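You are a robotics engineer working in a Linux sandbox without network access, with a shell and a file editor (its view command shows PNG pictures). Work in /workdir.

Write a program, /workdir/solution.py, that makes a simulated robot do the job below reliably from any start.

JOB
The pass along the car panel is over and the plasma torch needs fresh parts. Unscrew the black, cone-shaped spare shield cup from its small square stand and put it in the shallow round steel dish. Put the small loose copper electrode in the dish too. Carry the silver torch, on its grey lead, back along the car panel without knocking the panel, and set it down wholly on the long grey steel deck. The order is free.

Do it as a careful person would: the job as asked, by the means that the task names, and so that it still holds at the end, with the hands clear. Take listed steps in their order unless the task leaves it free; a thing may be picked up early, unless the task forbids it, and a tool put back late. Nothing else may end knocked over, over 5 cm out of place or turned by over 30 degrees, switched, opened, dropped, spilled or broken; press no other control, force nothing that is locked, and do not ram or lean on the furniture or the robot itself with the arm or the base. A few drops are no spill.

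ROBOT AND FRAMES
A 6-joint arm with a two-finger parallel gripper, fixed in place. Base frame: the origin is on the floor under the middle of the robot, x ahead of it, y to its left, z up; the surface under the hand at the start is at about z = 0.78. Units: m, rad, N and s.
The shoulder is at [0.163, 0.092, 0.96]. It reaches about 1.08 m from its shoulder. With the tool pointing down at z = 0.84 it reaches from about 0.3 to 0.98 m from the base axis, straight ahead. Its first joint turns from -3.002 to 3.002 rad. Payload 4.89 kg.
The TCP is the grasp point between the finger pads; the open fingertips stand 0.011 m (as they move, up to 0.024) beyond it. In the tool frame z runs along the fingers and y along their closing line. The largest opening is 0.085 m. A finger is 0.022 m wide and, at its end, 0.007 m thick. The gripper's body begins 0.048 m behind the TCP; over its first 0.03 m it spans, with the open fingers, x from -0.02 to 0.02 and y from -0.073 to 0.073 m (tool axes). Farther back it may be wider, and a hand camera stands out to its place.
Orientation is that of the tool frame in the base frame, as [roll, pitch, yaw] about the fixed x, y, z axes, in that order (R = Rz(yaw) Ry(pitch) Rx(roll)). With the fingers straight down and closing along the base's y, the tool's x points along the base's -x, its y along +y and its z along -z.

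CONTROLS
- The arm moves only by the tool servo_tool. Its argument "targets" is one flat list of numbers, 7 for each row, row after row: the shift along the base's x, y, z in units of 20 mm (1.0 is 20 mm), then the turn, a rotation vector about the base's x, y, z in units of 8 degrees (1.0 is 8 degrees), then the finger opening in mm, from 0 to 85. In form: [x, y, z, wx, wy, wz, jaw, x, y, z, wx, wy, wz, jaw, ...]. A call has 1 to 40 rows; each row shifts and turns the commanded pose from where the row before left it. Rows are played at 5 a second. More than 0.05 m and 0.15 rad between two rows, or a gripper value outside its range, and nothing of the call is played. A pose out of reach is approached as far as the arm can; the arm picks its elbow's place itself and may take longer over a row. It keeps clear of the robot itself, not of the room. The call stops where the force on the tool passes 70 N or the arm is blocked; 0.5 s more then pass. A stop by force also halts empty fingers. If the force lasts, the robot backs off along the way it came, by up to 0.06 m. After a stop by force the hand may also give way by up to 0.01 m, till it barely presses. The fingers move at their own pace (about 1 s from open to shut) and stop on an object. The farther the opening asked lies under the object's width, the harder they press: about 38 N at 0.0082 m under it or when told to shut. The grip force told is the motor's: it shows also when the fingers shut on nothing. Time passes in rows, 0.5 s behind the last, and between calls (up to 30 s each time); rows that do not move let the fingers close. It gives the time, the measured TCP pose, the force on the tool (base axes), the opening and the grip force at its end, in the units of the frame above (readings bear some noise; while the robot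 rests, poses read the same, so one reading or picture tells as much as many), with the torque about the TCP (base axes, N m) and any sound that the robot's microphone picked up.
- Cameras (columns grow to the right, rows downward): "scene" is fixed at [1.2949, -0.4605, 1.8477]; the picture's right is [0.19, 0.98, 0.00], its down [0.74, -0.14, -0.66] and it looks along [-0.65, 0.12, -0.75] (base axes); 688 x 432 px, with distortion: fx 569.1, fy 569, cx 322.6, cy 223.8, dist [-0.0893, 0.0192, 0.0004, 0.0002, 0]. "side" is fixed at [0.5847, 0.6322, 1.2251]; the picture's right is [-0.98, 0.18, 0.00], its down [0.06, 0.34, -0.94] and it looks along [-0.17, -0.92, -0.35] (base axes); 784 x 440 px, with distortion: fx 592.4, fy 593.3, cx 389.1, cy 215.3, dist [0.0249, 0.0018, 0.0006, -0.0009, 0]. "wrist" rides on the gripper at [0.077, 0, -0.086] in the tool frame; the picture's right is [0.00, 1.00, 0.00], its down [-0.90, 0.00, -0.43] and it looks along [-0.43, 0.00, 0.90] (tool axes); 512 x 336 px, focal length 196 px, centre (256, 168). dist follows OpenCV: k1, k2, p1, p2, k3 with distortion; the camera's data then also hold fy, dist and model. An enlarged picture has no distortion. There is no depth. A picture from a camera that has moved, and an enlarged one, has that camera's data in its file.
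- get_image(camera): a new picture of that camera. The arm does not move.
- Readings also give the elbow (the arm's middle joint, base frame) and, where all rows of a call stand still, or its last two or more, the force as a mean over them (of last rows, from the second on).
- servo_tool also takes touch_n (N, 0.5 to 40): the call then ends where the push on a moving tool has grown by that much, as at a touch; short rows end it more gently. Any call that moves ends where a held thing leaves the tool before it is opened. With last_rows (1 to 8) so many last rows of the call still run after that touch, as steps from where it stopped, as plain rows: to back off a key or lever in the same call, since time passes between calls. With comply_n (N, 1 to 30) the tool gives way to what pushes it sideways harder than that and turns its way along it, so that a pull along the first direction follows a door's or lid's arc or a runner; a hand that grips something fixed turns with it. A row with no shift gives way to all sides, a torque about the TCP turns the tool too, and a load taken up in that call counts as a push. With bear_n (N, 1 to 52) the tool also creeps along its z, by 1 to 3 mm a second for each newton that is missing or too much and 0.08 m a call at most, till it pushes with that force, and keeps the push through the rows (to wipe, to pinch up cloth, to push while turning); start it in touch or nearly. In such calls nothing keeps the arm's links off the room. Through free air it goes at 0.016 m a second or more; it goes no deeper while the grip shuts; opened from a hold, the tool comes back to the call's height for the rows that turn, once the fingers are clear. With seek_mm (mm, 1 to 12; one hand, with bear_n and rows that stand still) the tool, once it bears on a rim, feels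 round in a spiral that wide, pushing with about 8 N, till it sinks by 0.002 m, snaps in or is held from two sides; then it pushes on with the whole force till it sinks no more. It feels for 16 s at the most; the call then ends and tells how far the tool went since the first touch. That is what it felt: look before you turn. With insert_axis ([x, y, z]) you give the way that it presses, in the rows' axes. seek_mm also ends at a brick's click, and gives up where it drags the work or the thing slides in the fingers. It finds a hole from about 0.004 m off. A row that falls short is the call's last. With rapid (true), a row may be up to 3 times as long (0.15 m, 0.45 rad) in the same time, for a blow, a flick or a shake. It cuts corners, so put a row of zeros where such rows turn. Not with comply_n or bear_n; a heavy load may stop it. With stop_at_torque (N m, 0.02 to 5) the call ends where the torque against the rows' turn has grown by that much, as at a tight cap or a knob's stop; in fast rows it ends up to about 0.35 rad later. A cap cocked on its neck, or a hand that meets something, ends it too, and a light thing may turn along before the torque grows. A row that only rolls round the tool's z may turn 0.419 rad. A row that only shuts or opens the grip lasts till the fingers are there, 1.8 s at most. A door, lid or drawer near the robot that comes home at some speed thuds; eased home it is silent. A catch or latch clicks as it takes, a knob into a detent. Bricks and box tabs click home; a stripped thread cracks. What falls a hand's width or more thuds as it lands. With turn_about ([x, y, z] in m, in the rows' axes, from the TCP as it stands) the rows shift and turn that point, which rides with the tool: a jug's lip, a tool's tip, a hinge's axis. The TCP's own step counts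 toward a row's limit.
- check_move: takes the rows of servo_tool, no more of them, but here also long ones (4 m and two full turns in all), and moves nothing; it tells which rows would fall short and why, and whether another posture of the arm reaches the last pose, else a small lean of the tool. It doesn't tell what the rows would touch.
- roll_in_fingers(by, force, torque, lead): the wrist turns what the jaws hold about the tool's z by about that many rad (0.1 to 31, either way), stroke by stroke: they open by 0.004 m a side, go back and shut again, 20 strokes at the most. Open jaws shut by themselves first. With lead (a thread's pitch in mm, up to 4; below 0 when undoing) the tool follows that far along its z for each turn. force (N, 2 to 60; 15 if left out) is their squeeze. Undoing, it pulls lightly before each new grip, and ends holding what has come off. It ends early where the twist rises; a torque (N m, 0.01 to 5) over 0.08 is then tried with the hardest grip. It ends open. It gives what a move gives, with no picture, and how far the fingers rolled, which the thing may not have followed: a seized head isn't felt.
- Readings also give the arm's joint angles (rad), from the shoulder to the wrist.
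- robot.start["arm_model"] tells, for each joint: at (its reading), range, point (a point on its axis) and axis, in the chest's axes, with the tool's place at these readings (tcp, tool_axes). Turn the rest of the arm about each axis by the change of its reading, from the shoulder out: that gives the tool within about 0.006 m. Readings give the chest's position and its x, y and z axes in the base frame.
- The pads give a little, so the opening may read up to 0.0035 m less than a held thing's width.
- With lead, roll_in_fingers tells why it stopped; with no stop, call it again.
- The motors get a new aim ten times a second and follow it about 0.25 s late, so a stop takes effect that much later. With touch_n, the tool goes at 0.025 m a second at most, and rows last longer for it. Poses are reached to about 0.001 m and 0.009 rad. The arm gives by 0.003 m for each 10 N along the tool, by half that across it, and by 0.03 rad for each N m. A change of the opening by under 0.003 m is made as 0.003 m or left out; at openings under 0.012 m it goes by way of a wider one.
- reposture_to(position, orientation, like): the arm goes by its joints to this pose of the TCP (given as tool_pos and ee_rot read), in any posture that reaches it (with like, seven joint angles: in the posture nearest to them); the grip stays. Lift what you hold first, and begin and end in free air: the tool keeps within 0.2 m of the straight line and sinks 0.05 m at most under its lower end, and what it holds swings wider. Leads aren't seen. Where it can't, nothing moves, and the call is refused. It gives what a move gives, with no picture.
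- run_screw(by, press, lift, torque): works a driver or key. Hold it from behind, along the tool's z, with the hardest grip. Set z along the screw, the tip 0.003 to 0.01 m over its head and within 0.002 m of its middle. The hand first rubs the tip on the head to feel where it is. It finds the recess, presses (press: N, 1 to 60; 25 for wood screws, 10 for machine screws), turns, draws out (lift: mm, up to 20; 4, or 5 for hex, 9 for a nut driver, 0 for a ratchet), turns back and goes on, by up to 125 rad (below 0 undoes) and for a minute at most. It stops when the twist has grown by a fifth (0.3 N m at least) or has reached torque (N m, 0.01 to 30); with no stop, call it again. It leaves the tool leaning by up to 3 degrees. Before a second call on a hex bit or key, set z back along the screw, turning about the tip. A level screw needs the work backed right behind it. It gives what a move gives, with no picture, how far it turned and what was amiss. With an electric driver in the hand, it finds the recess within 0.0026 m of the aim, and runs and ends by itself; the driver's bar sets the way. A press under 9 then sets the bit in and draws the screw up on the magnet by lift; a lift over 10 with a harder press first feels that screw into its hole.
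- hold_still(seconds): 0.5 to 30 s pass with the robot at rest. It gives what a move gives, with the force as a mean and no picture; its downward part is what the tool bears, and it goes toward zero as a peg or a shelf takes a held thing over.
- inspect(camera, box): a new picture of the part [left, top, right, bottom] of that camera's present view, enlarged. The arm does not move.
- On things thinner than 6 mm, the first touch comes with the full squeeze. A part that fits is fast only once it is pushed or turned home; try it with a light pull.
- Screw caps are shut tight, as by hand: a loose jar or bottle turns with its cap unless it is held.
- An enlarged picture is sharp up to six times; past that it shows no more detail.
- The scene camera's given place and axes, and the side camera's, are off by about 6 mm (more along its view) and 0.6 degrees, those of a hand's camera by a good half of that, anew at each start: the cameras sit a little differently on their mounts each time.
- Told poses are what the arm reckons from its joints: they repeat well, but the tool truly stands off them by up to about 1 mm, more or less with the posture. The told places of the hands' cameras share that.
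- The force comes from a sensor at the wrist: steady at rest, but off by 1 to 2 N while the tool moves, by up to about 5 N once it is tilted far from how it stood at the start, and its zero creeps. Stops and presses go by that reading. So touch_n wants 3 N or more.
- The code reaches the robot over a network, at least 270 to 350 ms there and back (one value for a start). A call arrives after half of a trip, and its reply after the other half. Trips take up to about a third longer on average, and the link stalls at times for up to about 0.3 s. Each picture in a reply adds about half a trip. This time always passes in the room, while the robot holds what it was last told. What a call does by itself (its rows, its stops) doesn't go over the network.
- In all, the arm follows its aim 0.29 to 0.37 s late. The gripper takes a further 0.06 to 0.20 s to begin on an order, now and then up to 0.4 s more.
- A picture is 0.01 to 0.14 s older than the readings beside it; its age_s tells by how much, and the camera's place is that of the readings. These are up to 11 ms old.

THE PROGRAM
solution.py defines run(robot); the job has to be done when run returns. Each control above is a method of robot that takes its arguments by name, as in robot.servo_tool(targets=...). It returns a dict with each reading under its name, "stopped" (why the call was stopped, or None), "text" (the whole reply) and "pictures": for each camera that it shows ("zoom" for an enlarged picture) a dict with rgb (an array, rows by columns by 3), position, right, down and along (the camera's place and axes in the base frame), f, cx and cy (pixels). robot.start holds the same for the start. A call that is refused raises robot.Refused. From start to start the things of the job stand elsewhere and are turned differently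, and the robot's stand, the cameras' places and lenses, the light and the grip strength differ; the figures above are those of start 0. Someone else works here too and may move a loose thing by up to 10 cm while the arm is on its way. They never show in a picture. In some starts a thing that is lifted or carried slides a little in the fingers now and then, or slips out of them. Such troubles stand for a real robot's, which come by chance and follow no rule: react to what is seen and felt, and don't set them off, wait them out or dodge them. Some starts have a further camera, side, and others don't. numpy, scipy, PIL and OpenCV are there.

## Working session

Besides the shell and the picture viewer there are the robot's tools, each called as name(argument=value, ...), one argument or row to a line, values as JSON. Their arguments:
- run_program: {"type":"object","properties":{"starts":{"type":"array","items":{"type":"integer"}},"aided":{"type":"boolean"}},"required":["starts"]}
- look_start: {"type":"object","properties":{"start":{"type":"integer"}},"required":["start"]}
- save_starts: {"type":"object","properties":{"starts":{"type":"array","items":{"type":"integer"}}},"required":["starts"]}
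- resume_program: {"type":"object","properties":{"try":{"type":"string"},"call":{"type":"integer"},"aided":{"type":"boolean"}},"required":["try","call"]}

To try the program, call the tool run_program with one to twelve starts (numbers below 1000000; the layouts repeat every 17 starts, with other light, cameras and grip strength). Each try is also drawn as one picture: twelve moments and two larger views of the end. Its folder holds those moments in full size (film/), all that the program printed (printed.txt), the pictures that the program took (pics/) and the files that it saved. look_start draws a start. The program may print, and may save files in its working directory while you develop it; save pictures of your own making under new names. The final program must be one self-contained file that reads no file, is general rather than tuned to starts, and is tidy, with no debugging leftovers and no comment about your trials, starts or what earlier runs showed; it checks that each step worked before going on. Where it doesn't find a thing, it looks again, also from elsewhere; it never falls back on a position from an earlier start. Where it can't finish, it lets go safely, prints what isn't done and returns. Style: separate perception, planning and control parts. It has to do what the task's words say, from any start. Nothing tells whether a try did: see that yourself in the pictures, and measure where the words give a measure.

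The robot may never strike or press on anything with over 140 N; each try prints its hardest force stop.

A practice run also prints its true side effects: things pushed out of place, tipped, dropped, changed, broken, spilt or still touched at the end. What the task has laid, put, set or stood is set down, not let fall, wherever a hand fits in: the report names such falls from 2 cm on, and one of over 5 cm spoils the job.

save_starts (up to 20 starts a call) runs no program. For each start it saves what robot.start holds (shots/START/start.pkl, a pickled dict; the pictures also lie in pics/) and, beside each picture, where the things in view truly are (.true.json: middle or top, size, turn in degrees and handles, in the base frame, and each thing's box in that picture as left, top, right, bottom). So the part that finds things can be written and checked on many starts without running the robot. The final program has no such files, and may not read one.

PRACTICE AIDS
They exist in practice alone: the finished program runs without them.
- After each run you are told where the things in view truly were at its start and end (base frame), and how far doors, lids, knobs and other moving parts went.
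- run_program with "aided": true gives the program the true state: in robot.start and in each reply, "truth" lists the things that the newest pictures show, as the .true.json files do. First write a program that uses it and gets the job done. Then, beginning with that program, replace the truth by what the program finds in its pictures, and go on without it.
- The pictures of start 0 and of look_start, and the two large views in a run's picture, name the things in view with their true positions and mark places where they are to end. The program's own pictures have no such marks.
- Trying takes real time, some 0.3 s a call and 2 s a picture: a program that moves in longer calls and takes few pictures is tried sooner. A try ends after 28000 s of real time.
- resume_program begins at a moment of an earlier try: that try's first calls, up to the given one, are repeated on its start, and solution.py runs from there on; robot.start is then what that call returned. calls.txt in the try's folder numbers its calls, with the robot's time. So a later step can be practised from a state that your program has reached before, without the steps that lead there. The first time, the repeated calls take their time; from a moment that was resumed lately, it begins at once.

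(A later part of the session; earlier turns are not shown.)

View /workdir/dev/a.png

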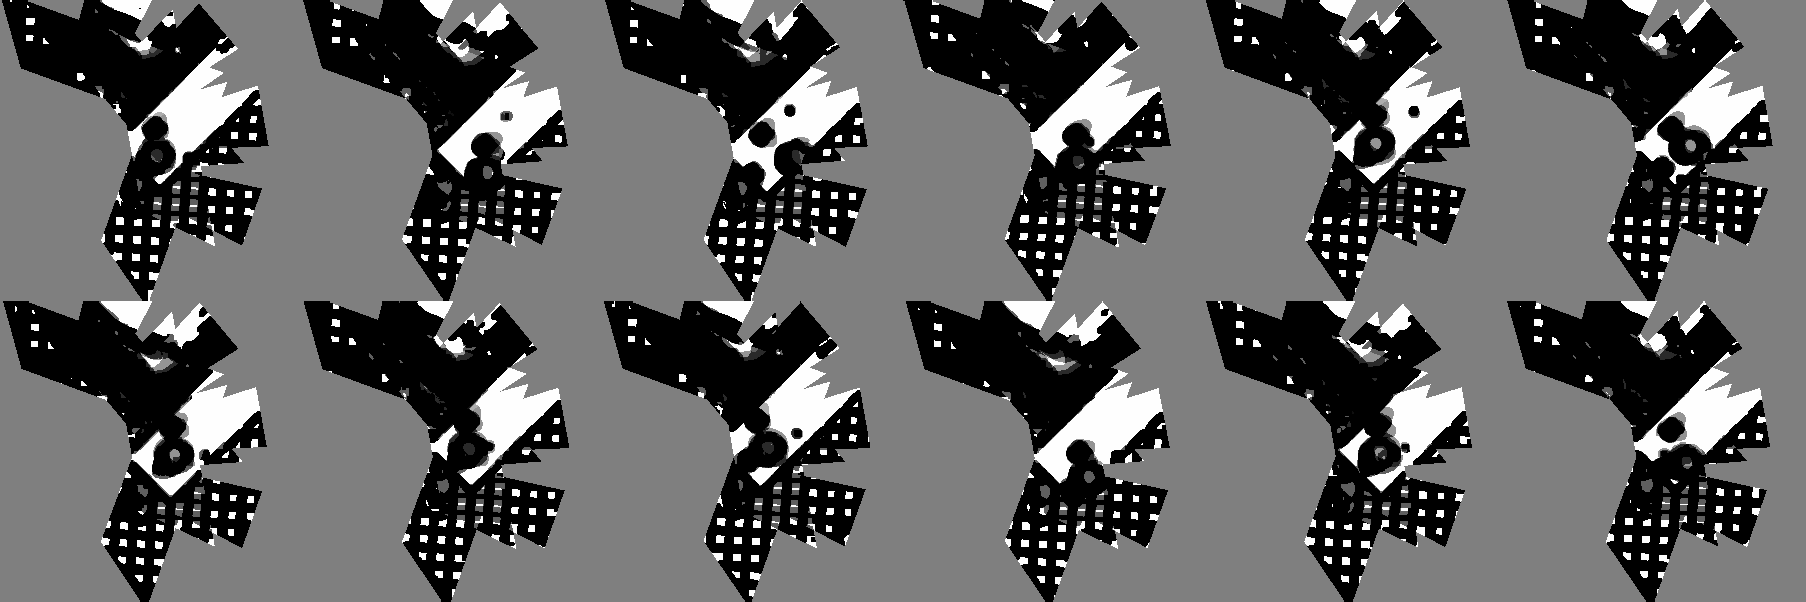

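```bash
cd /workdir && ls && ls dev src runs && cat src/a_head.py src/b_view.py src/c_deck.py
```

```text
dev
pics
runs
shots
solution.py
src
start0
dev:
a.png
b.png
ds.py
geo.py
lay.py
m_scene0.png
m_scene1.png
m_wrist0.png
m_wrist1.png
mont.py
sol.py
summ.py
t_deck.py
x1.py
x2.py
x3.py
xlib.py

runs:
002_start0
003_start0
004_start0
005_start0
006_start0
007_start0
008_start0
009_start8
010_start1
010_start2
011_start10
011_start11
011_start3
011_start4
011_start5
011_start6
011_start7
011_start9
012_start12
012_start13
012_start14
012_start15
012_start16
012_start17
012_start18
012_start19
012_start20
012_start21
012_start25
012_start7

src:
a_head.py
b_view.py
c_deck.py
"""Unscrew the spare shield cup, put it and the electrode in the dish, and bring the torch to the deck."""
import itertools
from dataclasses import dataclass, field

import cv2
import numpy as np
from scipy.optimize import minimize
from scipy.spatial.transform import Rotation

# ---------------------------------------------------------------------------------------------
# Shapes of the things and of the hand (m)
# ---------------------------------------------------------------------------------------------
UP = np.array([0.0, 0.0, 1.0])
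DECK_Z, DECK_WIDTH = 0.78, 0.39
DISH_RIM_R, DISH_RIM_Z = 0.0735, DECK_Z + 0.0415
DISH_FLOOR_R, DISH_FLOOR_Z = 0.055, DECK_Z + 0.0135
STAND_SIDE, STAND_TOP_Z, STAND_PEG_Z = 0.07, DECK_Z + 0.022, DECK_Z + 0.034
CUP_R, CUP_SKIRT, CUP_NECK, CUP_HEIGHT = 0.025, 0.02, 0.064, 0.075
CUP_NECK_R, CUP_TIP_R = 0.0088, 0.0043
ELECTRODE_R, ELECTRODE_LENGTH = 0.006, 0.024
# The torch is measured from the middle of the grip block on its post, forward along its barrel.
BLOCK_LENGTH, BLOCK_WIDTH, BLOCK_HEIGHT, BLOCK_TOP = 0.044, 0.036, 0.036, 0.182
POST_LENGTH, POST_WIDTH = 0.03, 0.022
TORCH_R, TORCH_REAR, TORCH_NOSE = 0.0295, -0.09, 0.171
PALM = 0.048


def direction(angle):
    """Level unit vector at this angle from the base's x."""
    return np.array([np.cos(angle), np.sin(angle), 0.0])


def bearing(vector):
    return float(np.arctan2(vector[1], vector[0]))


def wrap(angle, period=2 * np.pi):
    return (angle + period / 2) % period - period / 2


def at_height(point, z):
    return np.array([point[0], point[1], z])


def level_distance(a, b):
    return float(np.hypot(a[0] - b[0], a[1] - b[1]))


# ---------------------------------------------------------------------------------------------
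# Perception: pictures
# ---------------------------------------------------------------------------------------------
class Grid:
    """A level raster about a centre; its columns run along `angle`, its rows a quarter turn on."""

    def __init__(self, centre, half, step, angle=0.0):
        self.centre, self.step = at_height(centre, 0.0), step
        self.axes = np.array([direction(angle), direction(angle + np.pi / 2)])
        self.middle = np.round(np.broadcast_to(half, 2) / step).astype(int)
        self.xs, self.ys = (np.arange(-n, n + 1) * step for n in self.middle)
        self.shape = (len(self.ys), len(self.xs))

    def points(self, z):
        return self.centre + self.xs[None, :, None] * self.axes[0] + self.ys[:, None, None] * self.axes[1] + z * UP

    def point(self, column, row, z=0.0):
        return self.centre + (np.array([column, row]) - self.middle) * self.step @ self.axes + z * UP

    def cells(self, points):
        """Column and row, with fractions, of points in the base frame."""
        return (np.asarray(points) - self.centre) @ self.axes.T / self.step + self.middle


class View:
    """One picture with its camera. `hand` tells what hides part of a wrist picture."""

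    # Below which slope of the view the hand begins, at the sides and in the middle, and how wide that middle is.
    HIDDEN = {"open": (0.09, 0.50, 0.24), "narrow": (0.06, 0.06, 0.24), "cup": (0.08, -0.13, 0.22)}

    def __init__(self, picture, hand=None):
        self.position = np.array(picture["position"], float)
        self.axes = np.array([picture["right"], picture["down"], picture["along"]], float)
        self.focal = np.array([picture["f"], picture.get("fy", picture["f"])], float)
        self.centre = np.array([picture["cx"], picture["cy"]], float) - 0.5
        self.dist = np.array(picture.get("dist", np.zeros(5)), float)
        self.hand = hand
        rgb = np.asarray(picture["rgb"], np.float32)
        self.size = np.array(rgb.shape[1::-1])
        self.rgb = cv2.GaussianBlur(rgb * self._white_balance(rgb), (0, 0), 0.7)
        self.grey = self.rgb.mean(2)
        self._plans = {}

    @staticmethod
    def _white_balance(rgb):
        pixels = rgb[::3, ::3].reshape(-1, 3)
        pixels = pixels[(pixels.min(1) > 45) & (pixels.max(1) < 235)]
        if len(pixels) < 50:
            return np.ones(3, np.float32)
        return 1 / np.median(pixels / pixels.mean(1, keepdims=True), axis=0)

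    def project(self, points):
        """Pixels of these points, and whether each is in the picture and not behind the hand."""
        local = (np.asarray(points, float) - self.position) @ self.axes.T
        depth = np.maximum(local[..., 2], 1e-3)
        x, y = local[..., 0] / depth, local[..., 1] / depth
        r2 = x * x + y * y
        seen = (local[..., 2] > 0.02) & (r2 < 3.0) & ~self._behind_hand(x, y)
        if self.dist.any():
            k1, k2, p1, p2, k3 = self.dist
            seen &= r2 < 1.2
            gain = 1 + r2 * (k1 + r2 * (k2 + r2 * k3))
            x, y = x * gain + 2 * p1 * x * y + p2 * (r2 + 2 * x * x), y * gain + p1 * (r2 + 2 * y * y) + 2 * p2 * x * y
        pixels = np.clip(np.stack([x, y], -1) * self.focal + self.centre, -1e4, 1e4)
        return pixels, seen & np.all((pixels >= 1) & (pixels <= self.size - 2), -1)

    def _behind_hand(self, x, y):
        if self.hand is None:
            return np.zeros(np.shape(x), bool)
        sides, middle, width = self.HIDDEN[self.hand]
        return y > np.where(np.abs(x) < width, middle, sides)

    def free_pixels(self):
        columns, rows = np.meshgrid(np.arange(self.size[0]), np.arange(self.size[1]))
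        return ~self._behind_hand((columns - self.centre[0]) / self.focal[0], (rows - self.centre[1]) / self.focal[1])

    def ray(self, pixel):
        matrix = np.array([[self.focal[0], 0, self.centre[0]], [0, self.focal[1], self.centre[1]], [0, 0, 1]])
        x, y = cv2.undistortPoints(np.array([[pixel]], float), matrix, self.dist)[0, 0]
        ray = np.array([x, y, 1.0]) @ self.axes
        return ray / np.linalg.norm(ray)

    def on_level(self, pixel, z):
        ray = self.ray(pixel)
        return self.position + ray * (z - self.position[2]) / min(ray[2], -1e-3)

    def pixel_size(self, point):
        return float(np.linalg.norm(point - self.position) / self.focal[0])

    def plan(self, image, grid, z):
        """An image of this view as seen from straight above on the level z, and where it is known."""
        pixels, seen = self.project(grid.points(z))
        shrink = grid.step / self.pixel_size(at_height(grid.centre, z))
        if shrink > 1.3:
            image = cv2.GaussianBlur(image, (0, 0), 0.4 * shrink)
        pixels = pixels.astype(np.float32)
        return cv2.remap(image, pixels[..., 0], pixels[..., 1], cv2.INTER_LINEAR, borderMode=cv2.BORDER_REPLICATE), seen

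    def slopes(self, grid, z):
        """Change of log brightness per cell of the plan, as complex numbers, and where it is known."""
        key = (grid, z)
        if key not in self._plans:
            light, seen = self.plan(np.log(self.grey + 12), grid, z)
            light = cv2.GaussianBlur(light, (0, 0), 0.7)
            slope = cv2.Sobel(light, cv2.CV_32F, 1, 0) / 8 + 1j * cv2.Sobel(light, cv2.CV_32F, 0, 1) / 8
            seen = cv2.erode(seen.astype(np.uint8), np.ones((3, 3), np.uint8)).astype(bool)
            self._plans[key] = (slope * seen, seen)
        return self._plans[key]

    def copper(self):
        """0 to 1 for each pixel: orange, but not the yellow of brass."""
        red, green, blue = (self.rgb[..., i] for i in range(3))
        warmth = (red - blue) / (red + blue + 25)
        redness = (red - green) / np.maximum(red - blue, 1)
        bright = np.clip((red - 0.45 * np.median(self.grey)) / 15, 0, 1)
        return np.clip((warmth - 0.10) / 0.10, 0, 1) * np.clip((redness - 0.30) / 0.15, 0, 1) * bright


# ---------------------------------------------------------------------------------------------
# Perception: the deck
# ---------------------------------------------------------------------------------------------
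@dataclass
class Deck:
    """The deck's top. `end` is the middle of the end by the robot; `angle` runs from there along it."""
    end: np.ndarray
    angle: float
    length: float

    @property
    def along(self):
        return direction(self.angle)

    @property
    def across(self):
        return direction(self.angle + np.pi / 2)

    def point(self, along, across, z=DECK_Z):
        return at_height(self.end + along * self.along + across * self.across, z)

    def margin(self, points):
        """How far inside the deck's edges these points are."""
        offset = np.asarray(points) - self.end
        along, across = offset @ self.along, offset @ self.across
        return np.minimum(np.minimum(along, self.length - along), DECK_WIDTH / 2 - np.abs(across))


def plain_grey(views, grid):
    """From -1 to 1 for each cell at deck height: how plain and grey the views find it (0: unseen)."""
    total, count = np.zeros(grid.shape), np.zeros(grid.shape)
    for view in views:
        slope, seen = view.slopes(grid, DECK_Z)
        colour, _ = view.plan(view.rgb, grid, DECK_Z)
        rough = cv2.blur((np.abs(slope) > 0.045).astype(np.float32), (7, 7))
        tint = cv2.blur(np.ptp(colour, axis=2) / (colour.mean(2) + 20), (5, 5))
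        total += seen * np.where((rough < 0.08) & (tint < 0.13), 1.0, -1.5)
        count += seen
    return np.clip(total / np.maximum(count, 1), -1, 1).astype(np.float32)


def best_run(values):
    """For each row: the largest sum of neighbouring values, and the columns where that run begins and ends."""
    sums = np.cumsum(np.pad(values, ((0, 0), (1, 0))), axis=1)
    gains = sums - np.minimum.accumulate(sums, axis=1)
    last = gains.argmax(1)
    first = np.array([row[:n + 1].argmin() for row, n in zip(sums, last)])
    return gains.max(1), first, last


def find_deck(views):
    """The plain grey strip of the deck's width, or None."""
    grid = Grid([0.55, 0.0], 0.9, 0.006)
    plain = plain_grey(views, grid)
    inner, outer = int(DECK_WIDTH / grid.step) - 4, int(DECK_WIDTH / grid.step) + 10
    best = (0.0,)
    for angle in np.radians(np.arange(0, 180, 1.5)):
        turned = Grid(grid.centre, 0.9, grid.step, angle)
        cells = grid.cells(turned.points(0.0)).astype(np.float32)
        values = cv2.remap(plain, cells[..., 0], cells[..., 1], cv2.INTER_LINEAR)
        inside, both = (cv2.boxFilter(values, -1, (1, n | 1), normalize=False) for n in (inner, outer))
        gains, first, last = best_run(inside - 1.5 * (both - inside))
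        row = gains.argmax()
        if gains[row] > best[0]:
            best = (gains[row], turned.point(first[row], row), turned.point(last[row], row))
    if best[0] * grid.step ** 2 < 0.08:
        return None
    near, far = sorted(best[1:], key=np.linalg.norm)
    return fit_deck_edges(views, Deck(near, bearing(far - near), level_distance(near, far)))


def fit_deck_edges(views, deck):
    """The deck, shifted and turned onto the long edges and the end that the views show."""
    reach = min(deck.length, 0.8)
    best = (-1.0,)
    for angle in deck.angle + np.radians(np.arange(-3, 3.1, 0.5)):
        grid = Grid(deck.point(reach / 2, 0), (reach / 2 + 0.15, DECK_WIDTH / 2 + 0.04), 0.003, angle)
        edges, seen = 0, 0
        for view in views:
            slope, known = view.slopes(grid, DECK_Z)
            edges, seen = edges + (slope ** 2).real / (np.abs(slope) ** 2 + 0.03 ** 2), seen + known
        sides = np.abs(grid.xs) < reach / 2 - 0.03
        rows = -edges[:, sides].sum(1) / np.maximum(seen[:, sides].sum(1), sides.sum())
        width = int(round(DECK_WIDTH / grid.step))
        rows = cv2.GaussianBlur(rows[:, None], (1, 0), 0, sigmaY=1.0)[:, 0]
        pairs = rows[:-width] + rows[width:]
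        row = int(pairs.argmax())
        if pairs[row] > best[0]:
            strip = slice(row + 3, row + width - 2)
            columns = edges[strip].sum(0) / np.maximum(seen[strip].sum(0), width)
            column = int(np.where(grid.xs < 0.06 - reach / 2, columns, -1).argmax())
            best = (pairs[row], grid.point(column, row + width / 2), angle)
    return Deck(best[1], best[2], deck.length + float((deck.end - best[1]) @ deck.along))
```

```bash
cd /workdir && cat dev/xlib.py dev/x3.py dev/ds.py dev/t_deck.py dev/mont.py
```

```text
import numpy as np, pickle
from scipy.spatial.transform import Rotation as Rot
def down(yaw_deg, lean=0.0):
    """tool z down; camera side (tool +x) points to heading yaw_deg"""
    a=np.radians(yaw_deg); x=np.array([np.cos(a),np.sin(a),0]); z=np.array([0,0,-1.]); R=np.c_[x,np.cross(z,x),z]
    return R@Rot.from_rotvec([0,np.radians(lean),0]).as_matrix()
class Arm:
    def __init__(s,robot):
        s.r=robot; s.last=robot.start; s.jaw=min(85,robot.start['finger_gap']*1000); s.n=0
    @property
    def p(s): return np.array(s.last['tool_pos'])
    @property
    def R(s): return Rot.from_euler('xyz',s.last['ee_rot']).as_matrix()
    def go(s,p=None,R=None,jaw=None,step=0.04,rstep=0.14,hold=0,**kw):
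        p=s.p if p is None else np.array(p,float); R=s.R if R is None else R
        if jaw is not None: s.jaw=jaw
        d=p-s.p; w=Rot.from_matrix(R@s.R.T).as_rotvec()
        n=int(max(1,np.ceil(np.linalg.norm(d)/step),np.ceil(np.linalg.norm(w)/rstep)))
        rows=[[*(d/n/0.02),*(np.degrees(w)/n/8),s.jaw]]*n+[[0]*6+[s.jaw]]*hold
        for i in range(0,len(rows),40):
            s.last=s.r.servo_tool(targets=[float(v) for r in rows[i:i+40] for v in r],**kw)
            if s.last['stopped']: break
        s.show('go',p)
        return s.last
    def show(s,tag,p=None):
        l=s.last
        print(tag,None if p is None else np.round(p,4),'t',l['time'],'pos',l['tool_pos'],'rot',l['ee_rot'],'F',l['ft_force'],'T',l['ft_torque'],'gap',l['finger_gap'],'grip',l['grip_force'],'stop',l['stopped'],list(l.get('pictures',{})))
    def snap(s,name,cam='wrist',box=None):
        r=s.r.get_image(camera=cam) if box is None else s.r.inspect(camera=cam,box=box)
        pickle.dump(r,open(f'{name}.pkl','wb')); return r
def truth(r): return {t['name']:t for t in r['truth']}
def tr(r,*names):
    T=truth(r) if 'truth' in r else {}
    for n in names:
        if n in T: print('   TRUE',n,T[n]['centre'],T[n].get('yaw'),T[n].get('tilt'),T[n].get('foot_top_z'))
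def extra(r):
    print('      ',[l for l in r['text'].split('\n') if l.split(':')[0] not in ('time','tool_pos','ee_rot','ft_force','ft_torque','finger_gap','grip_force','joint angles','elbow','chest position','chest axes')])
def rows(a,rs,**kw):
    a.last=a.r.servo_tool(targets=[float(v) for r in rs for v in r],**kw); a.show('rows'); extra(a.last); return a.last
_print=print
def print(*k):
    with open('log.txt','a') as f: _print(*k,file=f)
    t=' '.join(map(str,k))
    if ('MOVED' in t or 'NOTE' in t or 'lost' in t or 'FELL' in t or 'STILL' in t) and 'as much as was asked' not in t: _print(t[:260])
U=np.array([1,-1,0])/2**.5; V=np.array([1,1,0])/2**.5; Z=np.array([0,0,1.])
def proj(c,P):
    P=np.asarray(P,float)-c['position']; z=P@c['along']; return np.array([c['f']*(P@c['right'])/z+c['cx'],c['f']*(P@c['down'])/z+c['cy']])
class J:
    def __init__(s,robot):
        s.r=robot; s.a=Arm(robot); s.a.show=s.note; s.T={}; s.n=0; s.upd(robot.start)
        tc=np.array(s.T['plasma torch']['centre']); s.o=tc*[1,1,0]+np.array([0.3327-0.227,-0.0353+0.636,0])
    def note(s,*k):
        l=s.a.last; s.upd(l)
        ex=[x for x in l['text'].split('\n') if x.split(':')[0] not in ('time','tool_pos','ee_rot','ft_force','ft_torque','finger_gap','grip_force','joint angles','elbow','chest position','chest axes','mean force',"joints allow a turn about the tool's z of")]
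        if ex: print('   NOTE',l['time'],s.uv(l['tool_pos']),l['ft_force'],l['finger_gap'],ex)
    def upd(s,r):
        for n,t in truth(r).items():
            if n in s.T and n in ('left cup stand','steel parts dish','spare electrode','plasma torch','spare shield cup','tape measure') and n not in getattr(s,'held',()):
                d=np.linalg.norm(np.array(t['centre'])-s.T[n]['centre'])
                if d>0.008: print('   MOVED',n,r.get('time'),s.uv(s.T[n]['centre']),s.uv(t['centre']),s.T[n]['yaw'],t['yaw'],t['tilt'],'tcp',s.uv(s.a.p))
            s.T[n]=t
    def uv(s,p): p=np.array(p)-s.o; return [round(float(x),4) for x in (p@U,p@V,p[2])]
    def P(s,u,v,z): return s.o+u*U+v*V+z*Z
    def C(s,n): return np.array(s.T[n]['centre'])
    def snap(s,name,at=None,half=0.08):
        if at is None: r=s.r.get_image(camera='wrist'); s.cam=r['pictures']['wrist']
        else:
            m=s.mount; R=s.a.R; c=dict(position=s.a.p+R@m[0],right=R@m[1],down=R@m[2],along=R@m[3],f=195.8,cx=256,cy=168)
            uv=proj(c,at); h=max(30,195.8*half/((at-c['position'])@c['along'])); w=h*512/336
            r=s.r.inspect(camera='wrist',box=[int(max(0,uv[0]-w)),int(max(0,uv[1]-h)),int(min(512,uv[0]+w)),int(min(336,uv[1]+h))])
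        s.upd(r); r['T']=dict(s.T); r['tool']=(s.a.p,s.a.R); pickle.dump(r,open(f'{s.n:02d}_{name}.pkl','wb')); s.n+=1
    def st(s,tag,n):
        l=s.a.last; t=s.T[n]; print(tag,l['time'],s.uv(l['tool_pos']),l['ft_force'],l['finger_gap'],l['grip_force'],'|',s.uv(t['centre']),t['yaw'],t['tilt'],t['foot_top_z'][0])
    def go(s,p,h=None,lean=0,**kw):
        a=s.a
        if h is not None:
            cur=np.degrees(np.arctan2(a.R[1,0],a.R[0,0]))%360
            if abs(cur-h)>150: a.go((a.p+p)/2,down((cur+h)/2),**kw)
        return a.go(p,None if h is None else down(h,lean),**kw)
    def sv(s,rs,**kw):
        s.a.last=s.r.servo_tool(targets=[float(v) for r in rs for v in r],**kw); s.note()
    def ease(s,base):
        for _ in range(4):
            e=s.a.last['ft_force'][2]-base
            if e<1.5: break
            s.sv([[0,0,e*0.0004/0.02/2,0,0,0,s.a.jaw]]*2+[[0]*6+[s.a.jaw]]*2)
def near(h,mid=180,per=180): return (h-mid+per/2)%per-per/2+mid
def run(robot):
    j=J(robot); a=j.a; c=robot.start['pictures']['wrist']; R=a.R
    j.mount=[R.T@(c['position']-a.p)]+[R.T@c[k] for k in ('right','down','along')]
    azs=[-70,-40,-10,20]
    for az in azs:
        r=np.radians(az); j.go(np.array([.06+.5*np.cos(r),.5*np.sin(r),1.15]),az+180,-8); j.snap('sweep')
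    for u in (.15,.42): j.go(j.P(u,.15,1.14),225); j.snap('deck')
    E,D,K,S,Tn='spare electrode','steel parts dish','spare shield cup','left cup stand','plasma torch'
    for t in range(3):
        for k in range(3):
            e=j.C(E); h=near(j.T[E]['yaw']+90); j.go(e*[1,1,0]+.91*Z,h,jaw=85); j.snap('e'); j.snap('ez',e,.05)
            if np.linalg.norm(j.C(E)-e)<.003: break
        e=j.C(E); j.go(e*[1,1,0]+.83*Z,jaw=40); j.snap('elow',e,.03); e=j.C(E); j.go(e*[1,1,0]+.8055*Z,touch_n=5); a.go(jaw=0,hold=2); j.st('e grip',E); j.held=(E,)
        if j.go(a.p*[1,1,0]+.91*Z,step=.02)['stopped']: j.held=(); j.go(a.p*[1,1,0]+.91*Z,jaw=85); j.snap('elost'); j.st('e lost',E); continue
        j.snap('eheld'); d=j.C(D)
        if j.go(d*[1,1,0]+.91*Z,180,step=.02)['stopped']: j.held=(); j.go(a.p*[1,1,0]+.95*Z,jaw=85); j.snap('elost'); j.st('e lost',E); continue
        j.snap('dish_e'); d=j.C(D); j.st('e carried',E)
        j.go(d*[1,1,0]+.91*Z-.03*U); j.go(a.p*[1,1,0]+.835*Z); j.go(a.p*[1,1,0]+.81*Z,touch_n=4); j.st('e touch',E)
        a.go(jaw=26,hold=2); j.go(a.p*[1,1,0]+.93*Z); j.st('e put',E); j.held=(); a.go(jaw=85); j.snap('dish1'); j.snap('dish1z',d,.09); break
    for k in range(3):
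        c=j.C(K); j.go(c*[1,1,0]+.92*Z,225); j.snap('c'); j.snap('cz',c,.07); j.go(c*[1,1,0]+.92*Z,45); j.snap('cz',c,.07)
        if np.linalg.norm(j.C(K)-c)<.003: break
    c=j.C(K); j1=np.degrees(a.last['joint angles'][0]); h0=j1+25
    j.go(c*[1,1,0]+.90*Z,h0,jaw=72); z=.8325; j.go(c*[1,1,0]+z*Z,touch_n=6,hold=2); j.snap('cgrip'); base=a.last['ft_force'][2]
    turns=[(18,40),(10+TEST,6)]
    for i,(n,f) in enumerate(turns):
        a.go(jaw=0,hold=2); j.sv([[0]*7]*8,bear_n=f); j.sv([[0,0,0,0,0,2,0]]*n,bear_n=f); j.st('turned',K); j.st('   stand',S); j.ease(base); j.snap('cturned')
        if i==0:
            a.go(jaw=72,hold=2); j.go(c*[1,1,0]+(z+.008)*Z); j.sv([[0,0,0,0,0,-2.9,72]]*12); j.go(c*[1,1,0]+(z+.001)*Z,h0,hold=2)
    j.held=(K,)
    j.go(a.p+.01*Z,step=.005,hold=3); j.st('cup up',K); j.st('   stand',S); j.snap('cup_up')
    while j.C(S)[2]>.80:
        print('STILL ON'); j.go(a.p-.01*Z,step=.005,hold=3); a.go(jaw=72,hold=2); j.go(c*[1,1,0]+(z+.008)*Z); j.sv([[0,0,0,0,0,-2.9,72]]*4); j.go(c*[1,1,0]+(z+.0015)*Z,hold=2)
        a.go(jaw=0,hold=2); j.sv([[0]*7]*8,bear_n=6); j.sv([[0,0,0,0,0,2,0]]*3,bear_n=6); j.ease(base); j.go(a.p+.01*Z,step=.005,hold=3); j.st('cup up',K); j.st('   stand',S)
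    st=j.go(a.p*[1,1,0]+.87*Z,step=.01)['stopped'] or j.go(a.p,225)['stopped']; j.snap('cheld'); d=j.C(D)
    st=st or j.go(d*[1,1,0]+.87*Z+.015*U,step=.02)['stopped']; j.snap('dish_c'); j.st('c carried',K)
    if not st:
        d=j.C(D); j.go(d*[1,1,0]+.87*Z+.015*U); j.go(a.p*[1,1,0]+.835*Z); j.go(a.p*[1,1,0]+.80*Z,touch_n=4); j.st('c touch',K); a.go(jaw=64,hold=2)
    j.held=(); j.go(a.p*[1,1,0]+.95*Z); a.go(jaw=85); j.st('c put',K); j.snap('dish2'); j.snap('dish2z',j.C(K),.09)
    j.go(j.P(.35,.15,1.14),225); j.snap('deck2'); j.go(j.P(.28,-.2,1.12),135); j.snap('lane')
    for t in range(3):
        for k in range(3):
            tc=j.C(Tn); y=j.T[Tn]['yaw']-90; ax=np.array([np.cos(np.radians(y)),np.sin(np.radians(y)),0]); g=tc*[1,1,0]-0.021*ax
            if j.T[Tn]['foot_top_z'][1]<.95: j.st('TORCH FELL',Tn); j.go(g+1.05*Z,135); j.snap('tfell'); j.snap('tfellz',tc,.16); return
            j.go(g+1.10*Z,135); j.snap('t'); j.go(g+1.04*Z,y+180); j.snap('t'); j.go(g+1.04*Z,y); j.snap('t'); j.snap('tz',g+.96*Z,.05)
            if np.linalg.norm(j.C(Tn)-tc)<.003: break
        j.go(g+.944*Z,jaw=70,touch_n=6); a.go(jaw=0,hold=2); j.snap('tgrip'); j.st('t grip',Tn); j.held=(Tn,)
        v0=j.uv(g)[1]; u0=j.uv(g)[0]
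        way=[(u0,v0,.96)]+[w for w in [(.32,-.47,.96),(.32,-.2,.96),(.32,-.17,1.0),(.38,-.06,1.0),(.44,.08,1.0),(.44,.17,1.0),(.44,.17,.97)] if w[1]>v0]
        for w in way:
            st=j.go(j.P(*w),43,step=.012)['stopped']; j.st('t go',Tn)
            if st: break
            if w[1] in (-.2,.08): j.snap('theld')
        if st: j.held=(); j.go(a.p*[1,1,0]+1.08*Z,jaw=85); j.snap('tlost'); j.st('t lost',Tn); continue
        j.go(a.p-.04*Z,touch_n=12); j.st('t touch',Tn); a.go(jaw=70,hold=2); j.go(a.p*[1,1,0]+1.08*Z); j.held=(); j.snap('tput'); j.st('t put',Tn)
        j.go(j.P(.35,.17,1.12),135); j.snap('end'); break
TEST=8
import glob,pickle,sys,os,numpy as np,importlib.util,time
def build():
    src=''.join(open(f).read() for f in sorted(glob.glob('/workdir/src/[a-z]_*.py')))
    open('/workdir/dev/sol.py','w').write(src)
build(); sys.path.insert(0,'/workdir/dev')
import sol as S, cv2
from PIL import Image
RUNS=[d for d in sorted(glob.glob('/workdir/runs/01[12]_*')) if not d.endswith('011_start7')]
def load(d,pat,hand='open'):
    out=[]
    for f in sorted(glob.glob(f'{d}/[0-9][0-9]_{pat}.pkl')):
        r=pickle.load(open(f,'rb')); v=S.View(list(r['pictures'].values())[0],hand); v.T=r['T']; v.f=f; v.tool=r['tool']; out.append(v)
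    return out
def C(v,n): return np.array(v.T[n]['centre'])
E,D,K,ST,TN='spare electrode','steel parts dish','spare shield cup','left cup stand','plasma torch'
def tile(ims,cols,out='/workdir/dev/a.png'):
    h=max(i.shape[0] for i in ims); w=max(i.shape[1] for i in ims)
    W=np.zeros((h*((len(ims)+cols-1)//cols),w*cols,3),np.uint8)
    for j,i in enumerate(ims):
        i=np.clip(i,0,255).astype(np.uint8); i=np.dstack([i]*3) if i.ndim==2 else i
        W[(j//cols)*h:(j//cols)*h+i.shape[0],(j%cols)*w:(j%cols)*w+i.shape[1]]=i
    Image.fromarray(W).save(out)
from ds import *
ims=[]
for d in RUNS:
    vs=load(d,'sweep'); t=time.time(); k=S.find_deck(vs); t=time.time()-t
    o=C(vs[0],TN)*[1,1,0]+[0.3327-0.227,-0.0353+0.636,0]; U=S.direction(-np.pi/4); V=S.direction(np.pi/4)
    k2=S.fit_deck_edges(load(d,'deck'),k)
    print(d[-8:],*[f'| {(q.end-o)@U:.4f} {(q.end-o)@V:.4f} {np.degrees(q.angle):.1f} {q.length:.2f}' for q in (k,k2)],f'{t:.1f}s')
    ims.append(127+127*S.plain_grey(vs,S.Grid([.55,0],.9,.006)))
tile(ims[:12],6)
import sys,pickle
from PIL import Image
def load(f):
    if f.endswith('.pkl'):
        r=pickle.load(open(f,'rb')); return Image.fromarray(list(r['pictures'].values())[0]['rgb'])
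    return Image.open(f).convert('RGB')
out,cols,w=sys.argv[1],int(sys.argv[2]),int(sys.argv[3]); ims=[load(f) for f in sys.argv[4:]]
ims=[i.resize((w,int(i.height*w/i.width)),Image.LANCZOS) for i in ims]; h=max(i.height for i in ims)
W=Image.new('RGB',(w*cols,h*((len(ims)+cols-1)//cols)))
for j,i in enumerate(ims): W.paste(i,((j%cols)*w,(j//cols)*h))
W.save(out)
```

```bash
cd /workdir && ls runs/012_start12 && python3 dev/mont.py dev/a.png 3 512 runs/012_start12/0[0-9]_*.pkl runs/012_start12/1[0-4]_*.pkl
```

```text
00_sweep.pkl
01_sweep.pkl
02_sweep.pkl
03_sweep.pkl
04_deck.pkl
05_deck.pkl
06_e.pkl
07_ez.pkl
08_elow.pkl
09_eheld.pkl
10_dish_e.pkl
11_dish1.pkl
12_dish1z.pkl
13_c.pkl
14_cz.pkl
15_cz.pkl
16_cgrip.pkl
17_cturned.pkl
18_cturned.pkl
19_cup_up.pkl
20_cheld.pkl
21_dish_c.pkl
22_dish2.pkl
23_dish2z.pkl
24_deck2.pkl
25_lane.pkl
26_t.pkl
27_t.pkl
28_t.pkl
29_tz.pkl
30_tgrip.pkl
31_theld.pkl
32_theld.pkl
33_tput.pkl
34_end.pkl
calls.txt
film
film.png
log.txt
pics
printed.txt
solution.py
```

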